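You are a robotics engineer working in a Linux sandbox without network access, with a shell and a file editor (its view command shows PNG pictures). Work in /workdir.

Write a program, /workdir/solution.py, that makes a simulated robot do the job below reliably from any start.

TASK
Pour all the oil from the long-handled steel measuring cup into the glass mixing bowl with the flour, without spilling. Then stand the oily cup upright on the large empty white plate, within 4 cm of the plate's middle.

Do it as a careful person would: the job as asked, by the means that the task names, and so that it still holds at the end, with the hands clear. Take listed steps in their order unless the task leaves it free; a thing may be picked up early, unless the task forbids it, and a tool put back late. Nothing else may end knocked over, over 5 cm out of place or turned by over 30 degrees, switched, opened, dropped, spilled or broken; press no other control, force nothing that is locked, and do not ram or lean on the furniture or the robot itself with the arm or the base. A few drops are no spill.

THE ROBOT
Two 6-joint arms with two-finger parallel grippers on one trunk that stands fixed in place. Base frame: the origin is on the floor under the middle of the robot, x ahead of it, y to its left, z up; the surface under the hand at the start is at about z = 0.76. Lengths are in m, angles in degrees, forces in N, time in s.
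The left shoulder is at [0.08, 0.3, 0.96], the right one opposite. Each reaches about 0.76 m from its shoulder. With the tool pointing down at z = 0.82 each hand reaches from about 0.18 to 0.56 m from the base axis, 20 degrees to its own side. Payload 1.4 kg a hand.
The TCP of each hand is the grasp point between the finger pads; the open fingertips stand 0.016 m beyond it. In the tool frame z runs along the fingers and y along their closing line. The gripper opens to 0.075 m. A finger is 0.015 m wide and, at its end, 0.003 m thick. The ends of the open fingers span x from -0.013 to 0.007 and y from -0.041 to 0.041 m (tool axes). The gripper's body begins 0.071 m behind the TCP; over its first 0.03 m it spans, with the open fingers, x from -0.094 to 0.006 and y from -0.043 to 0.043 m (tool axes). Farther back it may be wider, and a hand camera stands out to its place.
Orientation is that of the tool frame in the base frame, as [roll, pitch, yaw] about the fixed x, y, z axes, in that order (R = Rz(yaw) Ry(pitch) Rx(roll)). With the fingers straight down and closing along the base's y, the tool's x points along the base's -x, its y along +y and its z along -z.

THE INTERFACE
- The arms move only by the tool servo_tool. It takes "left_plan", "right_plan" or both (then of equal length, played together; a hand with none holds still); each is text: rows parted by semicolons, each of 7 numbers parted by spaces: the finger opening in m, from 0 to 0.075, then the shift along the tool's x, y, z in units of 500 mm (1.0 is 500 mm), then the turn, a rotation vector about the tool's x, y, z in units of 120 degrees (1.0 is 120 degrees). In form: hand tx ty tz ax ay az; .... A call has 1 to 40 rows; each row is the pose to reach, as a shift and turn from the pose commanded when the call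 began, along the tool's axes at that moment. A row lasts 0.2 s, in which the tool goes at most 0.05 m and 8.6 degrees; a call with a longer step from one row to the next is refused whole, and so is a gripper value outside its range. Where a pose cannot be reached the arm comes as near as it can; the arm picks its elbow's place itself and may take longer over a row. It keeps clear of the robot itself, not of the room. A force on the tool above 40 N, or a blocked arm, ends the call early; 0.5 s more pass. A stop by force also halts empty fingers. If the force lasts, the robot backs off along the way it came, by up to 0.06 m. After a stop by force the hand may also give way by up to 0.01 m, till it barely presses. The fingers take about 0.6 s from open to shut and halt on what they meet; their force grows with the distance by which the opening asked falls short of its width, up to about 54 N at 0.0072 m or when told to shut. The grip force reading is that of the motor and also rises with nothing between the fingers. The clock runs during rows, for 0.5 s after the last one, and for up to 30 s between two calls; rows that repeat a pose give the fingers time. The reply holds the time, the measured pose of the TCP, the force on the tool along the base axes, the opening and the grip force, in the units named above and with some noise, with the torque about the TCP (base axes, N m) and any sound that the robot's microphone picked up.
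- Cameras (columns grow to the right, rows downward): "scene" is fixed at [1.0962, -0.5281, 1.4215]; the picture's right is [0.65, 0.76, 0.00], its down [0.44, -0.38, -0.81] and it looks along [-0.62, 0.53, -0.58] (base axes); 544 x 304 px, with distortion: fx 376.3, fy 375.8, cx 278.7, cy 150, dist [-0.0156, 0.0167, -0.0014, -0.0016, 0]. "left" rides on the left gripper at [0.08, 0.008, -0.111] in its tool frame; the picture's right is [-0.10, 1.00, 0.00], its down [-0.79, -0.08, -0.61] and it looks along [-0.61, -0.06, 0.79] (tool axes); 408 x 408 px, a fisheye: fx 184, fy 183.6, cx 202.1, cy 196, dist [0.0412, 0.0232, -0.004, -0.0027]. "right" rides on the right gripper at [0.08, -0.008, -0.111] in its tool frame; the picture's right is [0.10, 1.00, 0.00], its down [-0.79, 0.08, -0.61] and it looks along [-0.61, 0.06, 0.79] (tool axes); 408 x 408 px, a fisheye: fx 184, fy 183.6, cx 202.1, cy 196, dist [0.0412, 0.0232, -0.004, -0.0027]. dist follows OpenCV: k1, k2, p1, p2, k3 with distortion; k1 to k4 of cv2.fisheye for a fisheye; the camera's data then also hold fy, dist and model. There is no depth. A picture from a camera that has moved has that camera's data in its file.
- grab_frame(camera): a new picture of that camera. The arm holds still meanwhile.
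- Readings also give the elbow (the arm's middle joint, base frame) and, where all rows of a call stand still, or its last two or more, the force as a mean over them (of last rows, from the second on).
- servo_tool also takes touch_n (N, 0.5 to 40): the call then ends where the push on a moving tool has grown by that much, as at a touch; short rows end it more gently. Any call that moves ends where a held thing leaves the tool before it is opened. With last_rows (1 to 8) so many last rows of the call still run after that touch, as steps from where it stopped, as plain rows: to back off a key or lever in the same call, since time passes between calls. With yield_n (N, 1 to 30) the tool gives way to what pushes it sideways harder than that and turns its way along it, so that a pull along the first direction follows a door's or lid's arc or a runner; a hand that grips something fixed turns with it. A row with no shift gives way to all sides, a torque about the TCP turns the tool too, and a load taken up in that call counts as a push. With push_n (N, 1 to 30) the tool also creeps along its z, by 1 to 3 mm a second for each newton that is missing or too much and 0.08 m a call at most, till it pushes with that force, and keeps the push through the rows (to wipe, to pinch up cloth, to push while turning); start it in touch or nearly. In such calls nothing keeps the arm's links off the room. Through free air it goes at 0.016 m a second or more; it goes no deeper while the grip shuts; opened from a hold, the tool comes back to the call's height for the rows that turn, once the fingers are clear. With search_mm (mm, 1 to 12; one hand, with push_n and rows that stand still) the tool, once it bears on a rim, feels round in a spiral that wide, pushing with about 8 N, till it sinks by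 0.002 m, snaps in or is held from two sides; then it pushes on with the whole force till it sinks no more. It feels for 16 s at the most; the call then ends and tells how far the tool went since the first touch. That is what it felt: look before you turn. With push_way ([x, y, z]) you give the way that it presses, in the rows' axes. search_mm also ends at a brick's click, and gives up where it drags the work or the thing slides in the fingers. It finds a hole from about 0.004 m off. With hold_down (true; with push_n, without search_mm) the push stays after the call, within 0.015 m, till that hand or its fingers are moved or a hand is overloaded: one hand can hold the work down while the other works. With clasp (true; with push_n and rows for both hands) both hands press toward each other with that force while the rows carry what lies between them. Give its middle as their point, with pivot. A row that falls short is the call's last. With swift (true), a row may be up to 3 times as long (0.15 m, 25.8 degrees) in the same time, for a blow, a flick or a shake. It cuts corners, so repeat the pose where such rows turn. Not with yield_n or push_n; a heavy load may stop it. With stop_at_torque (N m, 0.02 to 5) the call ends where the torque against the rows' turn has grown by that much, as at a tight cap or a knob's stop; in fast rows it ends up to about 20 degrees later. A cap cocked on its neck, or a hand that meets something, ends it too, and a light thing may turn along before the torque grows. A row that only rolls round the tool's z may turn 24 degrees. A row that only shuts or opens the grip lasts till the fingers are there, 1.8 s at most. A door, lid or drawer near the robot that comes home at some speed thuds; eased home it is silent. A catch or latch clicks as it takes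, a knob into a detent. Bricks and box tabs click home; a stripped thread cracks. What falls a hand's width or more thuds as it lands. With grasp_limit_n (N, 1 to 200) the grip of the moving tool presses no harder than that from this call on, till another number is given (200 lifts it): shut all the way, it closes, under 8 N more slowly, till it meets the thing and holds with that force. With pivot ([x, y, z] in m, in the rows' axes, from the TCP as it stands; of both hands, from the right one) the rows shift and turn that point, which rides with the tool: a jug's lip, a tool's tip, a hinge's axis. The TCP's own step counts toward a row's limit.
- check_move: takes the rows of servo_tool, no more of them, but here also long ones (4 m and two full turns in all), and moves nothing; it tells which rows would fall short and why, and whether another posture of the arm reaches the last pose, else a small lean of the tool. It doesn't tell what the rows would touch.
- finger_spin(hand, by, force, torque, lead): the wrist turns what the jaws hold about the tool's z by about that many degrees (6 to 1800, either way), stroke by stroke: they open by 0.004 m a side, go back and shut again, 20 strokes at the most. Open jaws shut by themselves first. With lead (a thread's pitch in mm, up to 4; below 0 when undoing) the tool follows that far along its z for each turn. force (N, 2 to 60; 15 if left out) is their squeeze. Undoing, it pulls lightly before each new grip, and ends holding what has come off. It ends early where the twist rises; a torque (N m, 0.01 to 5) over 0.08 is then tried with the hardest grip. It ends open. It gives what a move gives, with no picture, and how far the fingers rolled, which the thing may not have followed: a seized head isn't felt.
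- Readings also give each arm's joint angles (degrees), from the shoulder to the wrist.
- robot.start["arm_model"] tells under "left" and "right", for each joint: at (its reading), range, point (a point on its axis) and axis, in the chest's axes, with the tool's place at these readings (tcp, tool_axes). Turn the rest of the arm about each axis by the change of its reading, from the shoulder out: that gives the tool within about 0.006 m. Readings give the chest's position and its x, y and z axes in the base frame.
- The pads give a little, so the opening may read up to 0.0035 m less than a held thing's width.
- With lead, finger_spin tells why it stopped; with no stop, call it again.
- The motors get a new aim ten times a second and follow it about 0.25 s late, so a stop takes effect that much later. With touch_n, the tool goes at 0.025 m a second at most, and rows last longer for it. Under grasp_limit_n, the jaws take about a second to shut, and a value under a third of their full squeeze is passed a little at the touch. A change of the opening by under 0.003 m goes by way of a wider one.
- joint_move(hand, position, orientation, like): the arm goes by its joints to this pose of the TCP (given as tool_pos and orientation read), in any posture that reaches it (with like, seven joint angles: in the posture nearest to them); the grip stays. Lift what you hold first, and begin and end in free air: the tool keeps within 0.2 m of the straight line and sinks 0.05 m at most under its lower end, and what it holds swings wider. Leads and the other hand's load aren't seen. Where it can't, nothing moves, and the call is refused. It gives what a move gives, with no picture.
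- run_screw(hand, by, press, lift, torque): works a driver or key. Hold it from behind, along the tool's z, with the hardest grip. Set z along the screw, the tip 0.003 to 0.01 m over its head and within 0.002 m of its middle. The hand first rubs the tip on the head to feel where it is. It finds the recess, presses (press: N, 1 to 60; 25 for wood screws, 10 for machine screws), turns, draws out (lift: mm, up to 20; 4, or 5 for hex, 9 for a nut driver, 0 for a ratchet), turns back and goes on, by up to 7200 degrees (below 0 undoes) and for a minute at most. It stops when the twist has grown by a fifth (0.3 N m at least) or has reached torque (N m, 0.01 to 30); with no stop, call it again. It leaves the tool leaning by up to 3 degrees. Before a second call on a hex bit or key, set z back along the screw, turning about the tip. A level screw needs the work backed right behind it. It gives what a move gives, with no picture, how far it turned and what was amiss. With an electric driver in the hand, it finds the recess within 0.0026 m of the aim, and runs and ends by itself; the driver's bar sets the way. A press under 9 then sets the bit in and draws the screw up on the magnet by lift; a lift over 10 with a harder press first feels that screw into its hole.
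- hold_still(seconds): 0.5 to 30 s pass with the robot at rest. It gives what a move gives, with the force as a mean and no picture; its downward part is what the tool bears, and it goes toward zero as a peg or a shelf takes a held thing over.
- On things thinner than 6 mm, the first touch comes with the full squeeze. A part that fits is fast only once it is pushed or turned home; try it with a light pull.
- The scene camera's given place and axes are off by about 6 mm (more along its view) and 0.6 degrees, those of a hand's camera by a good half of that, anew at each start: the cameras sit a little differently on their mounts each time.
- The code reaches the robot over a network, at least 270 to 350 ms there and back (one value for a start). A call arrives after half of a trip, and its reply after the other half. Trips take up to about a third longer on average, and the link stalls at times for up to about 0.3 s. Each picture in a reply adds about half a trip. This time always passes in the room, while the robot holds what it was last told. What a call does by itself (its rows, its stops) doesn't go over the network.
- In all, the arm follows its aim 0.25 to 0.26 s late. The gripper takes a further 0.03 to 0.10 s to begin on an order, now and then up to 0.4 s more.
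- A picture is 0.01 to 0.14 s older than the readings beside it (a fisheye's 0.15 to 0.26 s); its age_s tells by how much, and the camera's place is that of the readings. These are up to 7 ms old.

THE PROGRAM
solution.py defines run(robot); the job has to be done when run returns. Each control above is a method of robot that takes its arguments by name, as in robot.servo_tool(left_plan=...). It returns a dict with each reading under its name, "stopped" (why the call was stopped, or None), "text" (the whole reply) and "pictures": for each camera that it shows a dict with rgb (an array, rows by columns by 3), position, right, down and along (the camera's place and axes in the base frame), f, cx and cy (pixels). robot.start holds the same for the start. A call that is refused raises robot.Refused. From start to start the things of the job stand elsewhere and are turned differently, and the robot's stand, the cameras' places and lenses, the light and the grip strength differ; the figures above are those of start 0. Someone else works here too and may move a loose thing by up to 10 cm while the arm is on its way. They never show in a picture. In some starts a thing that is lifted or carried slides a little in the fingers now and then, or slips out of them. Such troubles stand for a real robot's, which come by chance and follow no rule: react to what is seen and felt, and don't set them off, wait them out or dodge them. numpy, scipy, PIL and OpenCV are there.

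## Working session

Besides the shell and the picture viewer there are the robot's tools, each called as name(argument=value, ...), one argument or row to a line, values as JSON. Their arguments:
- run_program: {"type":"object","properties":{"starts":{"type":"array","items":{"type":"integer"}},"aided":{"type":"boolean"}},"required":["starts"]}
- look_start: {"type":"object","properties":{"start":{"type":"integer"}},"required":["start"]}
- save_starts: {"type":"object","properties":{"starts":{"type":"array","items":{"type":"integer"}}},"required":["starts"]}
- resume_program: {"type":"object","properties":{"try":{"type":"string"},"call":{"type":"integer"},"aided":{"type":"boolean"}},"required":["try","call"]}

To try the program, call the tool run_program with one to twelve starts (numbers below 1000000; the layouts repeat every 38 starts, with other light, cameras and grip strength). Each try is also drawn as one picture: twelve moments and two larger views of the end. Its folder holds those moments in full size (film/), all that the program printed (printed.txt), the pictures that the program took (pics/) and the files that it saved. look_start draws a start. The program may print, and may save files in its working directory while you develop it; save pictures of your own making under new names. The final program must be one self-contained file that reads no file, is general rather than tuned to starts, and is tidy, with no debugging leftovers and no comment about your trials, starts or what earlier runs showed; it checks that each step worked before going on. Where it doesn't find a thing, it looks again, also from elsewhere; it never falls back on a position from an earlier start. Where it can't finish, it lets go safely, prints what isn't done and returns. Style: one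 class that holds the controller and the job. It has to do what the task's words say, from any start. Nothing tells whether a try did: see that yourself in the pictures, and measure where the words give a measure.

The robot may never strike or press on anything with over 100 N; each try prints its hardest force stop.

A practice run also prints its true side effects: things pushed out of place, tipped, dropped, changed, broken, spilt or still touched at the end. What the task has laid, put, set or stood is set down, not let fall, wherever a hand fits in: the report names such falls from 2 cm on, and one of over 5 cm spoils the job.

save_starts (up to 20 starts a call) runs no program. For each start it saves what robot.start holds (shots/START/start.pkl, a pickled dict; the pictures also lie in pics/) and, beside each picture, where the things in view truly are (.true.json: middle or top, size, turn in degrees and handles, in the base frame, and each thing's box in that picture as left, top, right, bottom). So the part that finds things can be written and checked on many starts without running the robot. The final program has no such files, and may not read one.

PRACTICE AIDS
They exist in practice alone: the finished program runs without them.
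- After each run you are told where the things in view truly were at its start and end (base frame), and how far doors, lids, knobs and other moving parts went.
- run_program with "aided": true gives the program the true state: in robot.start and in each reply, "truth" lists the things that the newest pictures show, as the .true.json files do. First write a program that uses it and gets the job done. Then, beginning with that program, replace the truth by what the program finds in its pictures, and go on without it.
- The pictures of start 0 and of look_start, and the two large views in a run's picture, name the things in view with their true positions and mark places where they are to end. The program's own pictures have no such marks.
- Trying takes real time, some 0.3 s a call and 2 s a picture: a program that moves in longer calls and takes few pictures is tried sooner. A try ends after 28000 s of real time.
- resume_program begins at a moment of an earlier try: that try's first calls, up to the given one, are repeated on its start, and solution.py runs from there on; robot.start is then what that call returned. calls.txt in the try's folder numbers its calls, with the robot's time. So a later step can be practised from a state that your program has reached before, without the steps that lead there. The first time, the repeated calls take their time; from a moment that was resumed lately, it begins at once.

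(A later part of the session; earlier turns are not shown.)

run_program(
  starts=[0,1,6,33],
  aided=true,
)

```text
start 0: the program ran to its end; ended at 494 s after 211 calls; force stops 0; side effects: measuring cup was dropped, not set down; picture: runs/012_start0/film.png
truly, at the start (base frame, m): measuring cup middle [0.753, 0.035, 0.786], turned 16.0 degrees; glass mixing bowl middle [0.631, -0.253, 0.805], turned 135.0 degrees; side plate middle [0.634, 0.204, 0.77], turned -142.0 degrees; striped place mat middle [0.33, -0.205, 0.761], turned -137.0 degrees; oil bottle middle [0.466, -0.257, 0.868], turned 135.0 degrees; bottle cap middle [0.466, -0.257, 0.97], turned 135.0 degrees; plate middle [0.512, -0.1, 0.776], turned 135.0 degrees; striped place mat middle [0.591, -0.492, 0.761], turned 135.0 degrees; striped place mat middle [0.374, -0.678, 0.761], turned 135.0 degrees
truly, at the end (base frame, m): glass mixing bowl middle [0.631, -0.253, 0.805], turned 135.0 degrees; side plate middle [0.634, 0.204, 0.77], turned -142.0 degrees; bottle cap middle [0.466, -0.257, 0.97], turned 135.0 degrees; oil bottle middle [0.466, -0.257, 0.868], turned 135.0 degrees; striped place mat middle [0.33, -0.205, 0.761], turned -137.0 degrees; striped place mat middle [0.374, -0.678, 0.761], turned 135.0 degrees; striped place mat middle [0.591, -0.492, 0.761], turned 135.0 degrees; food cover middle [0.634, -0.613, 0.84], turned 128.0 degrees
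take left rim az -42 tilt 56; The left arm was stopped: stopped in row 20 (left hand): the held thing left the tool; the commanded pose is now the measured one
take left rim az 3 tilt 50; take left rim az -76 tilt 42; take left handle az -86 tilt 50; take left rim az -10 tilt 34; Not done: the oil is poured, but the cup does not stand in the middle of the plate (the cup could not be found).

start 1: the program ran to its end; ended at 220 s after 112 calls; force stops 0; side effects: none; picture: runs/012_start1/film.png
truly, at the start (base frame, m): measuring cup middle [0.469, -0.012, 0.786], turned 179.0 degrees; glass mixing bowl middle [0.733, 0.075, 0.805], turned -90.0 degrees; side plate middle [0.4, -0.208, 0.77], turned -106.0 degrees; whisk middle [0.594, 0.262, 0.779], turned -11.0 degrees; mug middle [0.32, 0.482, 0.804], turned -90.0 degrees; striped place mat middle [0.595, 0.263, 0.761], turned -90.0 degrees; measuring spoon middle [0.596, 0.197, 0.771], turned 131.0 degrees; egg middle [0.605, 0.121, 0.783], turned -86.0 degrees; baking powder packet middle [0.668, 0.428, 0.771], turned -89.0 degrees; plate middle [0.709, -0.117, 0.776], turned -90.0 degrees; tub lid middle [0.737, 0.488, 0.816], turned -90.0 degrees; margarine tub middle [0.737, 0.488, 0.788], turned -90.0 degrees; cereal bowl middle [0.32, 0.7, 0.794], turned -90.0 degrees
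truly, at the end (base frame, m): measuring cup middle [0.34, -0.113, 0.792], turned 125.0 degrees; glass mixing bowl middle [0.732, 0.075, 0.805], turned -90.0 degrees; side plate middle [0.352, -0.124, 0.77], turned -108.0 degrees; whisk middle [0.594, 0.262, 0.779], turned -11.0 degrees
take left handle az -2 tilt 54; take left handle az -59 tilt 54; The cup stands on the plate; its oil is in the bowl.

start 6: the program ran to its end; ended at 160 s after 77 calls; force stops 0; side effects: none; picture: runs/012_start6/film.png
truly, at the start (base frame, m): measuring cup middle [0.617, 0.034, 0.786], turned 146.0 degrees; glass mixing bowl middle [0.631, -0.253, 0.805], turned 135.0 degrees; side plate middle [0.699, 0.247, 0.77], turned 156.0 degrees; striped place mat middle [0.33, -0.205, 0.761], turned -137.0 degrees; oil bottle middle [0.466, -0.257, 0.868], turned 135.0 degrees; bottle cap middle [0.466, -0.257, 0.97], turned 135.0 degrees; plate middle [0.512, -0.1, 0.776], turned 135.0 degrees; striped place mat middle [0.591, -0.492, 0.761], turned 135.0 degrees; striped place mat middle [0.374, -0.678, 0.761], turned 135.0 degrees
truly, at the end (base frame, m): measuring cup middle [0.679, 0.244, 0.792], turned 176.0 degrees; glass mixing bowl middle [0.631, -0.253, 0.805], turned 135.0 degrees; side plate middle [0.699, 0.247, 0.77], turned 156.0 degrees; bottle cap middle [0.466, -0.257, 0.97], turned 135.0 degrees; oil bottle middle [0.466, -0.257, 0.868], turned 135.0 degrees; striped place mat middle [0.33, -0.205, 0.761], turned -137.0 degrees; striped place mat middle [0.374, -0.678, 0.761], turned 135.0 degrees; striped place mat middle [0.591, -0.492, 0.761], turned 135.0 degrees; food cover middle [0.634, -0.613, 0.84], turned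 128.0 degrees
take left handle az -35 tilt 58; The cup stands on the plate; its oil is in the bowl.

start 33: the program ran to its end; ended at 211 s after 96 calls; force stops 0; side effects: none; picture: runs/012_start33/film.png
truly, at the start (base frame, m): measuring cup middle [0.668, -0.058, 0.786], turned 33.0 degrees; glass mixing bowl middle [0.596, -0.289, 0.805], turned 135.0 degrees; side plate middle [0.586, 0.165, 0.77], turned -140.0 degrees; oil bottle middle [0.431, -0.293, 0.868], turned 135.0 degrees; bottle cap middle [0.431, -0.293, 0.97], turned 135.0 degrees; plate middle [0.476, -0.135, 0.776], turned 135.0 degrees; striped place mat middle [0.294, -0.24, 0.761], turned -137.0 degrees; egg middle [0.719, -0.23, 0.783], turned 139.0 degrees; striped place mat middle [0.556, -0.527, 0.761], turned 135.0 degrees; measuring spoon middle [0.778, -0.278, 0.771], turned -4.0 degrees; striped place mat middle [0.826, -0.325, 0.761], turned 135.0 degrees; fried meat patty middle [0.681, -0.596, 0.773], turned -120.0 degrees; saucer middle [0.681, -0.595, 0.775], turned 135.0 degrees; food cover middle [0.599, -0.648, 0.84], turned 128.0 degrees; whisk middle [0.826, -0.323, 0.779], turned -146.0 degrees
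truly, at the end (base frame, m): measuring cup middle [0.644, 0.178, 0.792], turned 166.0 degrees; glass mixing bowl middle [0.596, -0.288, 0.805], turned 135.0 degrees; side plate middle [0.668, 0.176, 0.77], turned -139.0 degrees; bottle cap middle [0.431, -0.293, 0.97], turned 135.0 degrees; oil bottle middle [0.431, -0.293, 0.868], turned 135.0 degrees; striped place mat middle [0.294, -0.24, 0.761], turned -137.0 degrees; striped place mat middle [0.556, -0.527, 0.761], turned 135.0 degrees; striped place mat middle [0.338, -0.713, 0.761], turned 135.0 degrees; food cover middle [0.599, -0.648, 0.84], turned 128.0 degrees
take right rim az -30 tilt 42; take left handle az -60 tilt 58; The cup stands on the plate; its oil is in the bowl.
```

View /workdir/runs/012_start0/film.png

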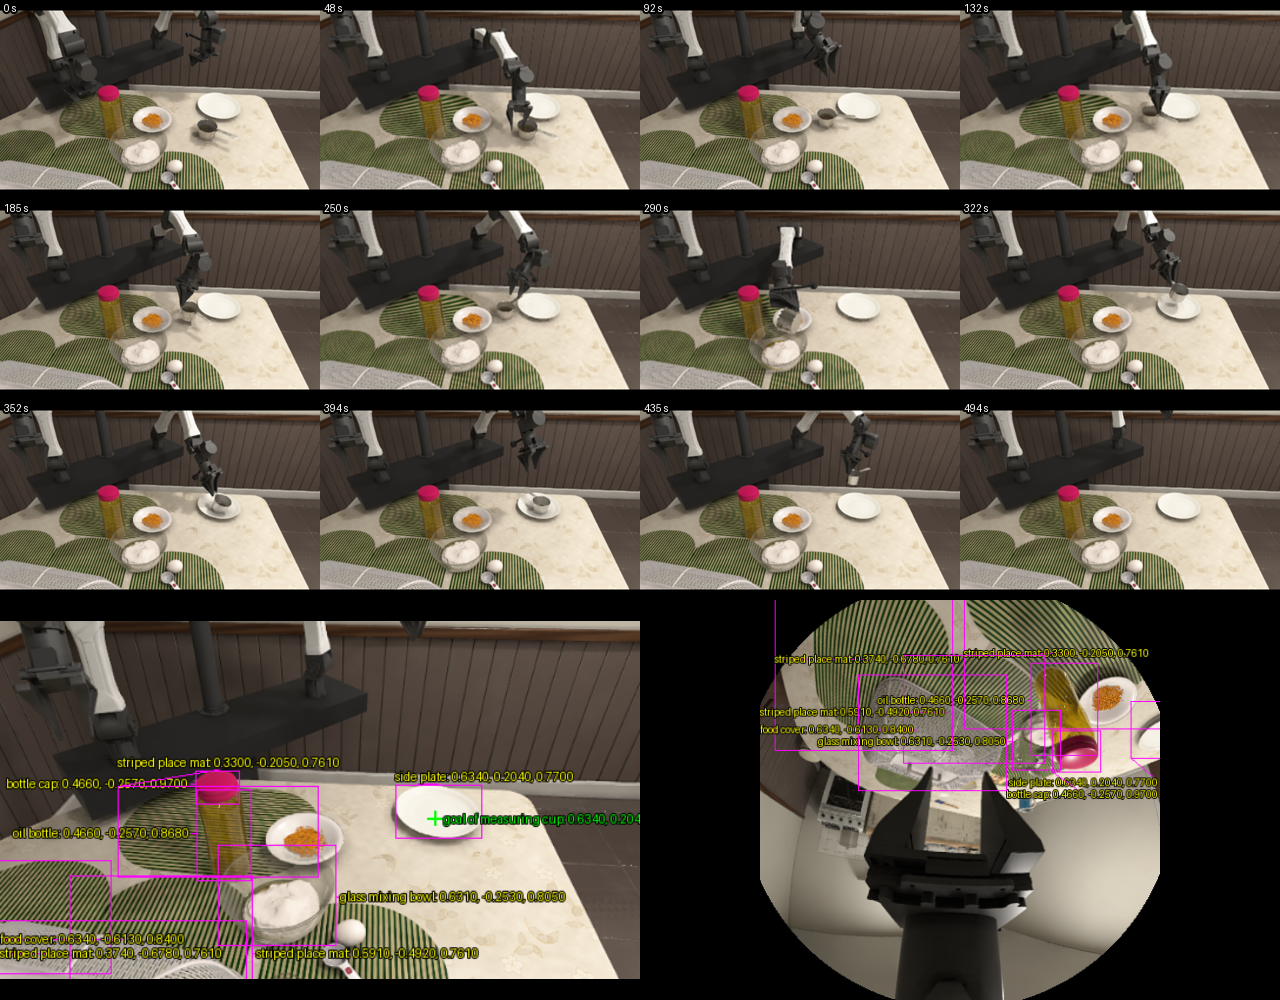

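```bash
cd /workdir/dev && cat > tr.sh <<'EOF'
#!/bin/bash
# tr.sh run [from to]: compact trace
f=/workdir/runs/$1/trace.txt
if [ -n "$2" ]; then awk -v a=$2 -v b=$3 '{n=$1+0} ($1 ~ /^[0-9]+$/ ){cur=n} (cur>=a && cur<=b)' $f | sed -E 's/ F \[.*//; s/ +/ /g; s/\/follow//; s/ h \[.*//; s/np.float64//; s/array//; s/\.0([],])/\1/g' | cut -c1-200
else grep -E " sight |snap|find_cup|STOP|match|misfit|mouth|things fish| take (left|right)|set_fingers|Error" $f | sed -E 's/ F \[.*//; s/ +/ /g; s/np.float64//; s/array//; s/ h \[.*//; s/ err .* op/ op/; s/ dr .*//; s/snap believed//; s/\.0([],])/\1/g; s/ ([a-z_]+\/)+/ /' | awk '/^ (match|misfit)/{printf "%s;",$0; next}{print}' | cut -c1-260; fi
EOF
./tr.sh 012_start0
```

```text
 7 t14 search find_cup (([707.3, 37.3, 812. ]), (16.5))
 7 t14 mouth (([0., 0., 0.]), 'oil 0.26')
 7 t14 take take left rim az -42 tilt 56
 9 t28 take find_cup (([707.3, 37.3, 812. ]), (16.5))
 match 0.84 moved 26; misfit 0.20; match 0.83 moved 2; misfit 0.22; match 0.78 moved 2; misfit 0.25; 15 t39 take sight True cup [709.4 30. 812. ] 15.8 offsets [0.4 0.5 0.6 0.1 1.4 1. ] shift [ 2.1 -7.3 0. ] TRUE [753. 35. 786.] yaw 16.0 tilt 0
 20 t50 set_fingers l 5 pos [692.4 2.4 806.7] op 6.4
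 24 t55  [743.2 43.3 826.3] 16 tilt 1 TRUE [747. 29. 826.] yaw 11.0 tilt 4
 25 t55 mouth None
 STOP 26 stopped in row 20 (left hand): the held thing left the tool; the commanded pose is now the measured one
 27 t68 set_fingers l 5 pos [583.4 16.9 861.8] op 42.1
 30 t77 search find_cup (([600.4, 20.6, 812. ]), (-123.00000000000001))
 30 t77 mouth (([0., 0., 0.]), 'oil 0.33')
 30 t77 take take left rim az 3 tilt 50
 32 t92 take find_cup (([600.6, 20.9, 812. ]), (-130.5))
 match 0.63 moved 3; misfit 0.22; match 0.64 moved 1; misfit 0.22; match 0.65 moved 5; misfit 0.39; 38 t102 take sight True cup [601.2 17.4 812. ] -121.9 offsets [0.4 0.4 0.7 0.2 1.1 0.9] shift [ 2.9 -10.5 0. ] TRUE [638. 40. 786.] yaw 40.0 tilt 0
 41 t110 set_fingers l 5 pos [608.3 50.7 806.3] op 5.3
 45 t115  [567.3 -13.4 821.2] -122 tilt 2 TRUE [631. 47. 823.] yaw 51.0 tilt 2
 46 t115 mouth (([10.4, -9.2, 0. ]), 'oil 0.29')
 49 t124 set_down  [552.9 37.8 833.1] -160 tilt 0 TRUE [644. 44. 835.] yaw 13.0 tilt 2
 58 t136 set_down  [562.1 34.8 785.8] -160 tilt 1 TRUE [654. 40. 790.] yaw 13.0 tilt 3
 59 t139 set_fingers l 5 pos [630.4 70.9 807.9] op 42.3
 62 t147 search find_cup (([607.9, 33.3, 812. ]), (13.5))
 62 t147 mouth (([0., 0., 0.]), 'oil 0.33')
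 62 t147 take take left rim az -76 tilt 42
 64 t161 take find_cup (([608.2, 33.5, 812. ]), (13.5))
 match 0.71 moved 3; misfit 0.11; match 0.71 moved 3; misfit 0.18; match 0.71 moved 2; misfit 0.22; 70 t171 take sight True cup [608. 37.6 812. ] 12.8 offsets [0.3 0.3 0.7 0.3 1.5 0.9] shift [ 3. -6.3 0. ] TRUE [654. 41. 786.] yaw 14.0 tilt 0
 73 t179 set_fingers l 5 pos [576.7 24.1 802. ] op 5.3
 77 t184  [642.8 49.9 827.9] 13 tilt 1 TRUE [646. 25. 814.] yaw 0.0 tilt 7
 78 t184 mouth None
 82 t201 set_down  [532.9 91.1 835.6] 110 tilt 1 TRUE [555. 91. 822.] yaw 96.0 tilt 7
 92 t215 set_down  [537.5 90.5 798.3] 110 tilt 1 TRUE [559. 89. 787.] yaw 97.0 tilt 6
 93 t217 set_fingers l 5 pos [568.2 22.4 814. ] op 41.6
 96 t226 search find_cup (([562.3, 56.1, 812. ]), (94.5))
 96 t226 mouth (([0., 0., 0.]), 'oil 0.26')
 96 t226 take take left handle az -86 tilt 50
 98 t235 take find_cup (([562.2, 56.3, 812. ]), (94.5))
 match 0.73 moved 6; misfit 0.43; match 0.73 moved 3; misfit 0.33; match 0.62 moved 1; misfit 0.28;104 t246 take sight True cup [557. 48.7 812. ] 96.5 offsets [ 0.5 -0.1 0.6 1.3 0.4 -0.1] shift [ -2.3 -13.7 0. ] TRUE [563. 88. 786.] yaw 95.0 tilt 0
107 t254 set_fingers l 5 pos [547.9 130.6 802.7] op 17.3
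111 t258  [546.2 93.9 828.5] 96 tilt 1 TRUE [552. 90. 827.] yaw 96.0 tilt 1
112 t258 mouth (([-2.2, -2.1, 0. ]), 'oil 0.20')
115 t267 pour  [ 597.5 -187.5 918.6] 126 tilt 9 TRUE [ 598. -190. 913.] yaw 126.0 tilt 6
119 t271 pour  [ 602.8 -187. 894. ] 126 tilt 9 TRUE [ 601. -192. 888.] yaw 126.0 tilt 7
132 t312  [ 604.6 -186.4 921. ] 126 tilt 10 TRUE [ 594. -183. 912.] yaw 126.0 tilt 4
133 t312 mouth (([ 3.4, -10.8, 0. ]), 'oil 0.00')
136 t320 set_on_plate  [593.2 216. 851.5] 171 tilt 0 TRUE [580. 210. 850.] yaw 171.0 tilt 15
145 t332 set_on_plate  [605.8 211.1 809.2] 171 tilt 1 TRUE [593. 207. 809.] yaw 171.0 tilt 13
146 t332 set_on_plate mouth (([-14.2, 7.4, 0. ]), 'oil 0.00')
159 t352 set_on_plate  [605.6 209.6 791.4] 171 tilt 1 TRUE [611. 199. 808.] yaw 171.0 tilt 13
160 t352 set_on_plate mouth (([ 2.7, -1. , 0. ]), 'oil 0.00')
161 t355 set_fingers l 5 pos [583.8 207.6 823.3] op 42.6
164 t362 search find_cup (([641.5, 197.6, 818. ]), (-31.5))
164 t362 mouth (([0., 0., 0.]), 'oil 0.00')
164 t362 take take left rim az -10 tilt 34
166 t394 take find_cup (([641.5, 197.7, 818. ]), (-31.5))
 match 0.56 moved 3; misfit 0.27; match 0.52 moved 2; match 0.55 moved 2; misfit 0.26;172 t405 take sight True cup [640.8 198.8 818. ] -31.4 offsets [ 0.4 -0. 0.7 1.6 0.9 0.8] shift [ -3. -12.6 0. ] TRUE [609. 200. 792.] yaw 170.0 tilt 0
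176 t414 set_fingers l 5 pos [641.1 164.8 808.7] op 5.0
180 t419  [669.3 173.4 830.5] -32 tilt 1 TRUE [607. 200. 827.] yaw 165.0 tilt 5
181 t419 mouth None
184 t434 set_down  [477.2 284.7 831.5] -110 tilt 1 TRUE [508. 351. 828.] yaw 85.0 tilt 5
194 t447 set_down  [484.3 284.5 780.3] -110 tilt 0 TRUE [516. 352. 776.] yaw 85.0 tilt 6
195 t450 set_fingers l 5 pos [464.9 318.5 794. ] op 42.4
198 t459 search find_cup None
201 t468 search things fish {'plate': [619, 205], 'bowl': [616, -232], 'dish': [494, -89], 'bottle': [453, -237]}
201 t468 search find_cup None
204 t476 search things fish {'plate': [641, 208], 'dish': [507, -99], 'bottle': [464, -255]}
204 t476 search find_cup None
205 t476 search find_cup None
208 t486 search things fish {'plate': [619, 206], 'bowl': [616, -232], 'dish': [494, -89], 'bottle': [453, -237]}
208 t486 search find_cup None
211 t494 search things fish {'plate': [641, 209], 'bowl': [965, 311], 'dish': [507, -98], 'bottle': [464, -255]}
211 t494 search find_cup None
```

```bash
cd /workdir && wc -l dev/p_*.py && cat dev/p_head.py dev/p_scene.py
```

```text
  173 dev/p_arm.py
   64 dev/p_dev.py
   83 dev/p_fit.py
   64 dev/p_head.py
  448 dev/p_job.py
   93 dev/p_plan.py
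  194 dev/p_scene.py
 1119 total
"""Pour the oil from the steel measuring cup into the mixing bowl, then stand the cup on the white plate."""
import itertools

import cv2
import numpy as np
from scipy import ndimage, optimize, signal
from scipy.spatial.transform import Rotation

UP = np.array([0.0, 0.0, 1.0])
TABLE = 0.76

# The things of the job (m). The cup's frame lies in the middle of its mouth, x along the handle.
CUP_RADIUS, CUP_FOOT_RADIUS, CUP_HEIGHT = 0.038, 0.035, 0.052
HANDLE_END, HANDLE_WIDTH = 0.126, 0.017
RIM = TABLE + CUP_HEIGHT
PLATE_RADIUS, PLATE_TOP, PLATE_FLOOR = 0.099, TABLE + 0.019, TABLE + 0.006
BOWL_RADIUS, BOWL_TOP = 0.101, TABLE + 0.09
FLOUR_RADIUS, FLOUR_LEVEL = 0.06, TABLE + 0.024
DISH_RADIUS, DISH_TOP = 0.084, TABLE + 0.031
BOTTLE_RADIUS, BOTTLE_TOP = 0.043, TABLE + 0.222


def turn(axis, degrees):
    """Rotation matrix (or a stack of them) about the x, y or z axis."""
    angle = np.radians(np.asarray(degrees, float))
    i, j = {"x": (1, 2), "y": (2, 0), "z": (0, 1)}[axis]
    matrix = np.tile(np.eye(3), angle.shape + (1, 1))
    matrix[..., i, i] = matrix[..., j, j] = np.cos(angle)
    matrix[..., j, i] = np.sin(angle)
    matrix[..., i, j] = -np.sin(angle)
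    return matrix


def frame(position, rotation=np.eye(3)):
    """Homogeneous transform (or a stack of them)."""
    position, rotation = np.asarray(position, float), np.asarray(rotation, float)
    pose = np.tile(np.eye(4), np.broadcast_shapes(position.shape[:-1], rotation.shape[:-2]) + (1, 1))
    pose[..., :3, :3], pose[..., :3, 3] = rotation, position
    return pose


def place(pose, points):
    """Points of a frame, given in its parent."""
    return points @ np.swapaxes(pose[..., :3, :3], -1, -2) + pose[..., None, :3, 3]


def heading(degrees):
    return turn("z", degrees)[..., 0]


def bearing(vector):
    return np.degrees(np.arctan2(vector[..., 1], vector[..., 0]))


def wrap(degrees):
    return (degrees + 180.0) % 360.0 - 180.0


def apart(first, second):
    """Distance and angle (degrees) between poses."""
    cosine = (np.sum(first[..., :3, :3] * second[..., :3, :3], (-2, -1)) - 1) / 2
    return np.linalg.norm(first[..., :3, 3] - second[..., :3, 3], axis=-1), np.degrees(np.arccos(np.clip(cosine, -1, 1)))


# ---------------------------------------------------------------- pictures

CELL = 0.0025
GRID = np.stack(np.meshgrid(np.arange(0.15, 1.05, CELL), np.arange(-0.7, 0.7, CELL), indexing="ij"), -1)


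def project(picture, points):
    """Pixels (column, row) of points in the base frame; those out of sight lie far outside the picture."""
    axes = np.array([picture["right"], picture["down"], picture["along"]], float)
    x, y, z = np.moveaxis((points - np.asarray(picture["position"], float)) @ axes.T, -1, 0)
    dist = picture["dist"]
    angle = np.arctan2(np.hypot(x, y), z)
    if picture["model"] == "fisheye":
        scale = angle * np.polyval([*dist[::-1], 1.0], angle ** 2) / np.maximum(np.hypot(x, y), 1e-9)
        u, v, seen = x * scale, y * scale, angle < 1.08
    else:
        x, y = x / np.maximum(z, 1e-3), y / np.maximum(z, 1e-3)
        r2 = x * x + y * y
        scale = np.polyval([dist[4], dist[1], dist[0], 1.0], r2)
        u = x * scale + 2 * dist[2] * x * y + dist[3] * (r2 + 2 * x * x)
        v = y * scale + 2 * dist[3] * x * y + dist[2] * (r2 + 2 * y * y)
        seen = angle < 1.0
    pixels = np.stack([u * picture["f"] + picture["cx"], v * picture["fy"] + picture["cy"]], -1)
    return np.where(seen[..., None], pixels, -1000.0)


def in_picture(picture, pixels):
    return np.all((pixels >= 0) & (pixels <= np.array(picture["rgb"].shape[1::-1]) - 1), -1)


def sample(image, pixels):
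    """Interpolated values of an image at pixels (column, row)."""
    flat = pixels.reshape(-1, 2).astype(np.float32)
    padded = np.concatenate([flat, np.zeros((-len(flat) % 1024, 2), np.float32)]).reshape(-1, 1024, 2)
    values = cv2.remap(image, padded, None, cv2.INTER_LINEAR, borderMode=cv2.BORDER_REPLICATE)
    return values.reshape(-1, *image.shape[2:])[:len(flat)].reshape(pixels.shape[:-1] + image.shape[2:])


def at_height(xy, z):
    xy = np.asarray(xy, float)[..., :2]
    return np.concatenate([xy, np.full(xy.shape[:-1] + (1,), z)], -1)


def balanced(picture):
    """The picture's colours relative to the tablecloth, which is the commonest bright surface."""
    rgb = picture["rgb"].astype(np.float32)
    pixels = project(picture, at_height(GRID[::4, ::4], TABLE))
    colours = sample(rgb, pixels[in_picture(picture, pixels)])
    light = colours.mean(1)
    low, high = np.percentile(light, [70, 92])
    return rgb / np.maximum(np.median(colours[(light >= low) & (light <= high)], 0), 1.0)


def masked(picture, balls):
    """The picture with the pixels that these balls (x, y, z, radius) cover marked as hidden."""
    hidden = picture["hidden"].copy()
    distances = np.linalg.norm(balls[:, :3] - picture["position"], axis=1)
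    for pixel, radius, distance in zip(project(picture, balls[:, :3]), balls[:, 3], distances):
        if distance > 0.1:
            cv2.circle(hidden, tuple(int(value) for value in pixel), int(picture["f"] * radius / distance), 1, -1)
    return dict(picture, hidden=hidden)


def top_down(picture, z):
    """The picture's colours laid onto the level plane at height z, and where it has a free view of that plane."""
    pixels = project(picture, at_height(GRID, z))
    return sample(picture["colours"], pixels), in_picture(picture, pixels) & (sample(picture["hidden"], pixels) == 0)


def blueness(colours):
    return (colours[..., 2] - colours[..., :2].mean(-1)) / (colours.mean(-1) + 0.05)


def greenness(colours):
    return (colours[..., 1] - colours[..., ::2].mean(-1)) / (colours.mean(-1) + 0.05)


def disc_mean(image, outer, inner=0.0):
    """Mean of a top-down image over the disc or annulus round each cell."""
    n = int(outer / CELL) + 1
    radius = np.hypot(*np.mgrid[-n:n + 1, -n:n + 1]) * CELL
    kernel = ((radius <= outer) & (radius >= inner)).astype(np.float32)
    return signal.fftconvolve(image.astype(np.float32), kernel / kernel.sum(), "same")


def seen_mean(image, seen, outer, inner=0.0):
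    """The same mean, over the cells in sight only."""
    return disc_mean(image * seen, outer, inner) / np.maximum(disc_mean(seen, outer, inner), 0.2)


def ring_response(image, seen, radius, softness):
    """For each cell, the share (-1 to 1) of a circle round it across which the image falls outward."""
    slopes = [ndimage.gaussian_filter(image, 1.0, order=order) for order in ((1, 0), (0, 1))]
    weight = ndimage.binary_erosion(seen, iterations=3) / (np.hypot(*slopes) + softness)
    n = int(radius / CELL) + 3
    offsets = np.mgrid[-n:n + 1, -n:n + 1] * CELL
    distance = np.hypot(*offsets) + 1e-9
    band = np.exp(-0.5 * ((distance - radius) / (0.7 * CELL)) ** 2)
    return sum(signal.fftconvolve(slope * weight, offset / distance * band / band.sum(), "same")
               for slope, offset in zip(slopes, offsets))


def peak(score, least, near=None, within=0.15):
    """Place (x, y) of the highest score, anywhere or near a given place; None if it is under the least."""
    if near is not None:
        score = np.where(np.linalg.norm(GRID - near, axis=-1) < within, score, 0.0)
    cell = np.unravel_index(np.argmax(score), score.shape)
    if score[cell] < least:
        return None
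    weights = (np.linalg.norm(GRID - GRID[cell], axis=-1) < 0.015) * np.maximum(score - 0.85 * score[cell], 0)
    return np.tensordot(weights, GRID, 2) / weights.sum()


def plate_score(picture):
    """A large disc, whiter than the cloth and with no food on it."""
    colours, seen = top_down(picture, PLATE_TOP)
    white = colours[..., 2] + 3 * blueness(colours)
    china = disc_mean((white > 1.0) & (colours[..., 2] > 0.7) & seen, PLATE_RADIUS - 0.008)
    food = disc_mean((blueness(colours) < -0.4) & (colours[..., 0] > 0.6) & seen, 0.06)
    return ring_response(white, seen, PLATE_RADIUS, 0.015) * np.clip(2 * china, 0, 1) - food


def dish_score(picture):
    """A smaller white disc with orange food on it."""
    colours, seen = top_down(picture, DISH_TOP)
    white = colours[..., 2] + 3 * blueness(colours)
    food = disc_mean((blueness(colours) < -0.4) & (colours[..., 0] > 0.6) & seen, 0.05)
    return ring_response(white, seen, DISH_RADIUS, 0.03) * np.clip(5 * food, 0, 1)


def flour_score(picture):
    """A pale round heap that ends on all sides at about the flour's radius."""
    colours, seen = top_down(picture, FLOUR_LEVEL)
    smooth = ndimage.gaussian_filter(colours, (1.3, 1.3, 0))
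    pale = np.clip((smooth[..., 2] - 0.45) / 0.3, 0, 1) * np.clip((blueness(smooth) + 0.05) / 0.06, 0, 1)
    heap = seen_mean(pale, seen, FLOUR_RADIUS - 0.004)
    around = seen_mean(pale, seen, FLOUR_RADIUS + 0.028, FLOUR_RADIUS + 0.004)
    outline = np.max([ring_response(smooth[..., 2], seen, FLOUR_RADIUS + more, 0.03) for more in (-0.005, 0, 0.005)], 0)
    outline /= np.maximum(disc_mean(seen, FLOUR_RADIUS + 0.008, FLOUR_RADIUS), 0.6)
    return (heap * (1 + outline) - around) / 1.5 * (disc_mean(seen, FLOUR_RADIUS) > 0.45)


def mouth_score(picture, rim):
    """The cup's mouth: a dark disc of grey steel and brown oil."""
    colours, seen = top_down(picture, rim)
    light = colours.mean(-1)
    smooth = ndimage.gaussian_filter(colours, (1, 1, 0))
    inside = (colours.max(-1) < 0.68) & (np.abs(greenness(smooth)) < 0.14) & seen
    return ring_response(-light, seen, CUP_RADIUS - 0.001, 0.03) * disc_mean(inside, CUP_RADIUS - 0.006)


def handle_score(picture, middle, yaws):
    """For each yaw, how clearly a steel strip with two straight edges and a tip runs out from the cup's mouth."""
    step = 0.002
    along, across = np.meshgrid(np.arange(0.046, 0.138, step), np.arange(-10, 11) * step, indexing="ij")
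    points = np.stack([along, across, 0 * along], -1).reshape(-1, 3)
    colours = sample(picture["colours"], project(picture, place(frame(middle, turn("z", yaws)), points)))
    colours = colours.reshape(len(yaws), *along.shape, 3)
    shaft, tip = along[:, 0] < HANDLE_END - 0.008, np.abs(along[:, 0] - HANDLE_END) < 0.006
    sides, end = 0, 0
    for channel, softness in ((colours.mean(-1), 0.02), (blueness(colours), 0.012)):
        lengthwise, crosswise = np.gradient(ndimage.gaussian_filter(channel, (0, 1.0, 0.5)), axis=(1, 2))
        size = np.hypot(2 * lengthwise, crosswise) + softness
        sides = sides + (crosswise / size)[:, shaft].mean(1) ** 2
        end = end + (2 * lengthwise / size)[:, tip, 8:13].mean(2) ** 2
    first, second = np.sqrt(sides[:, 5:8].max(1)), np.sqrt(sides[:, 13:16].max(1))
    steel = np.clip(0.5 + blueness(colours[:, shaft, 8:13]) / 0.06, 0, 1).mean((1, 2))
    mat = np.clip((greenness(colours[:, shaft, 8:13].mean(2)) - 0.04) / 0.08, 0, 1).mean(1)
    return (first + second + np.minimum(first, second) + np.sqrt(end.max(1)) + 1.5 * steel) / 5.5 * (1 - mat)


def oil_share(picture, middle):
    """The share of the cup's mouth that looks brown rather than grey."""
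    points = middle + np.linspace(0.006, CUP_RADIUS - 0.008, 8)[:, None, None] * heading(np.arange(0, 360, 10))
    colours = sample(picture["colours"], project(picture, points))
    steel = np.percentile(blueness(colours), 75)
    return np.mean((blueness(colours) < steel - 0.1) & (colours.mean(-1) < 0.4))


def cap_score(picture):
    """The bottle's pink cap."""
    colours, seen = top_down(picture, BOTTLE_TOP - 0.012)
    pink = (greenness(colours) < -0.5) & (colours[..., 2] > colours[..., 1]) & (colours[..., 0] > 0.25) & seen
    return disc_mean(pink, 0.042)


def clutter(picture):
    """For each cell, the share of a cup-sized patch round it that is seen not to be bare cloth."""
    colours, seen = top_down(picture, TABLE)
    smooth = ndimage.gaussian_filter(colours, (1, 1, 0))
    cloth = (np.abs(greenness(smooth)) < 0.06) & (np.abs(blueness(smooth)) < 0.15) & (smooth.mean(-1) > 0.4)
    return disc_mean(seen & ~cloth, CUP_RADIUS + 0.01)
```

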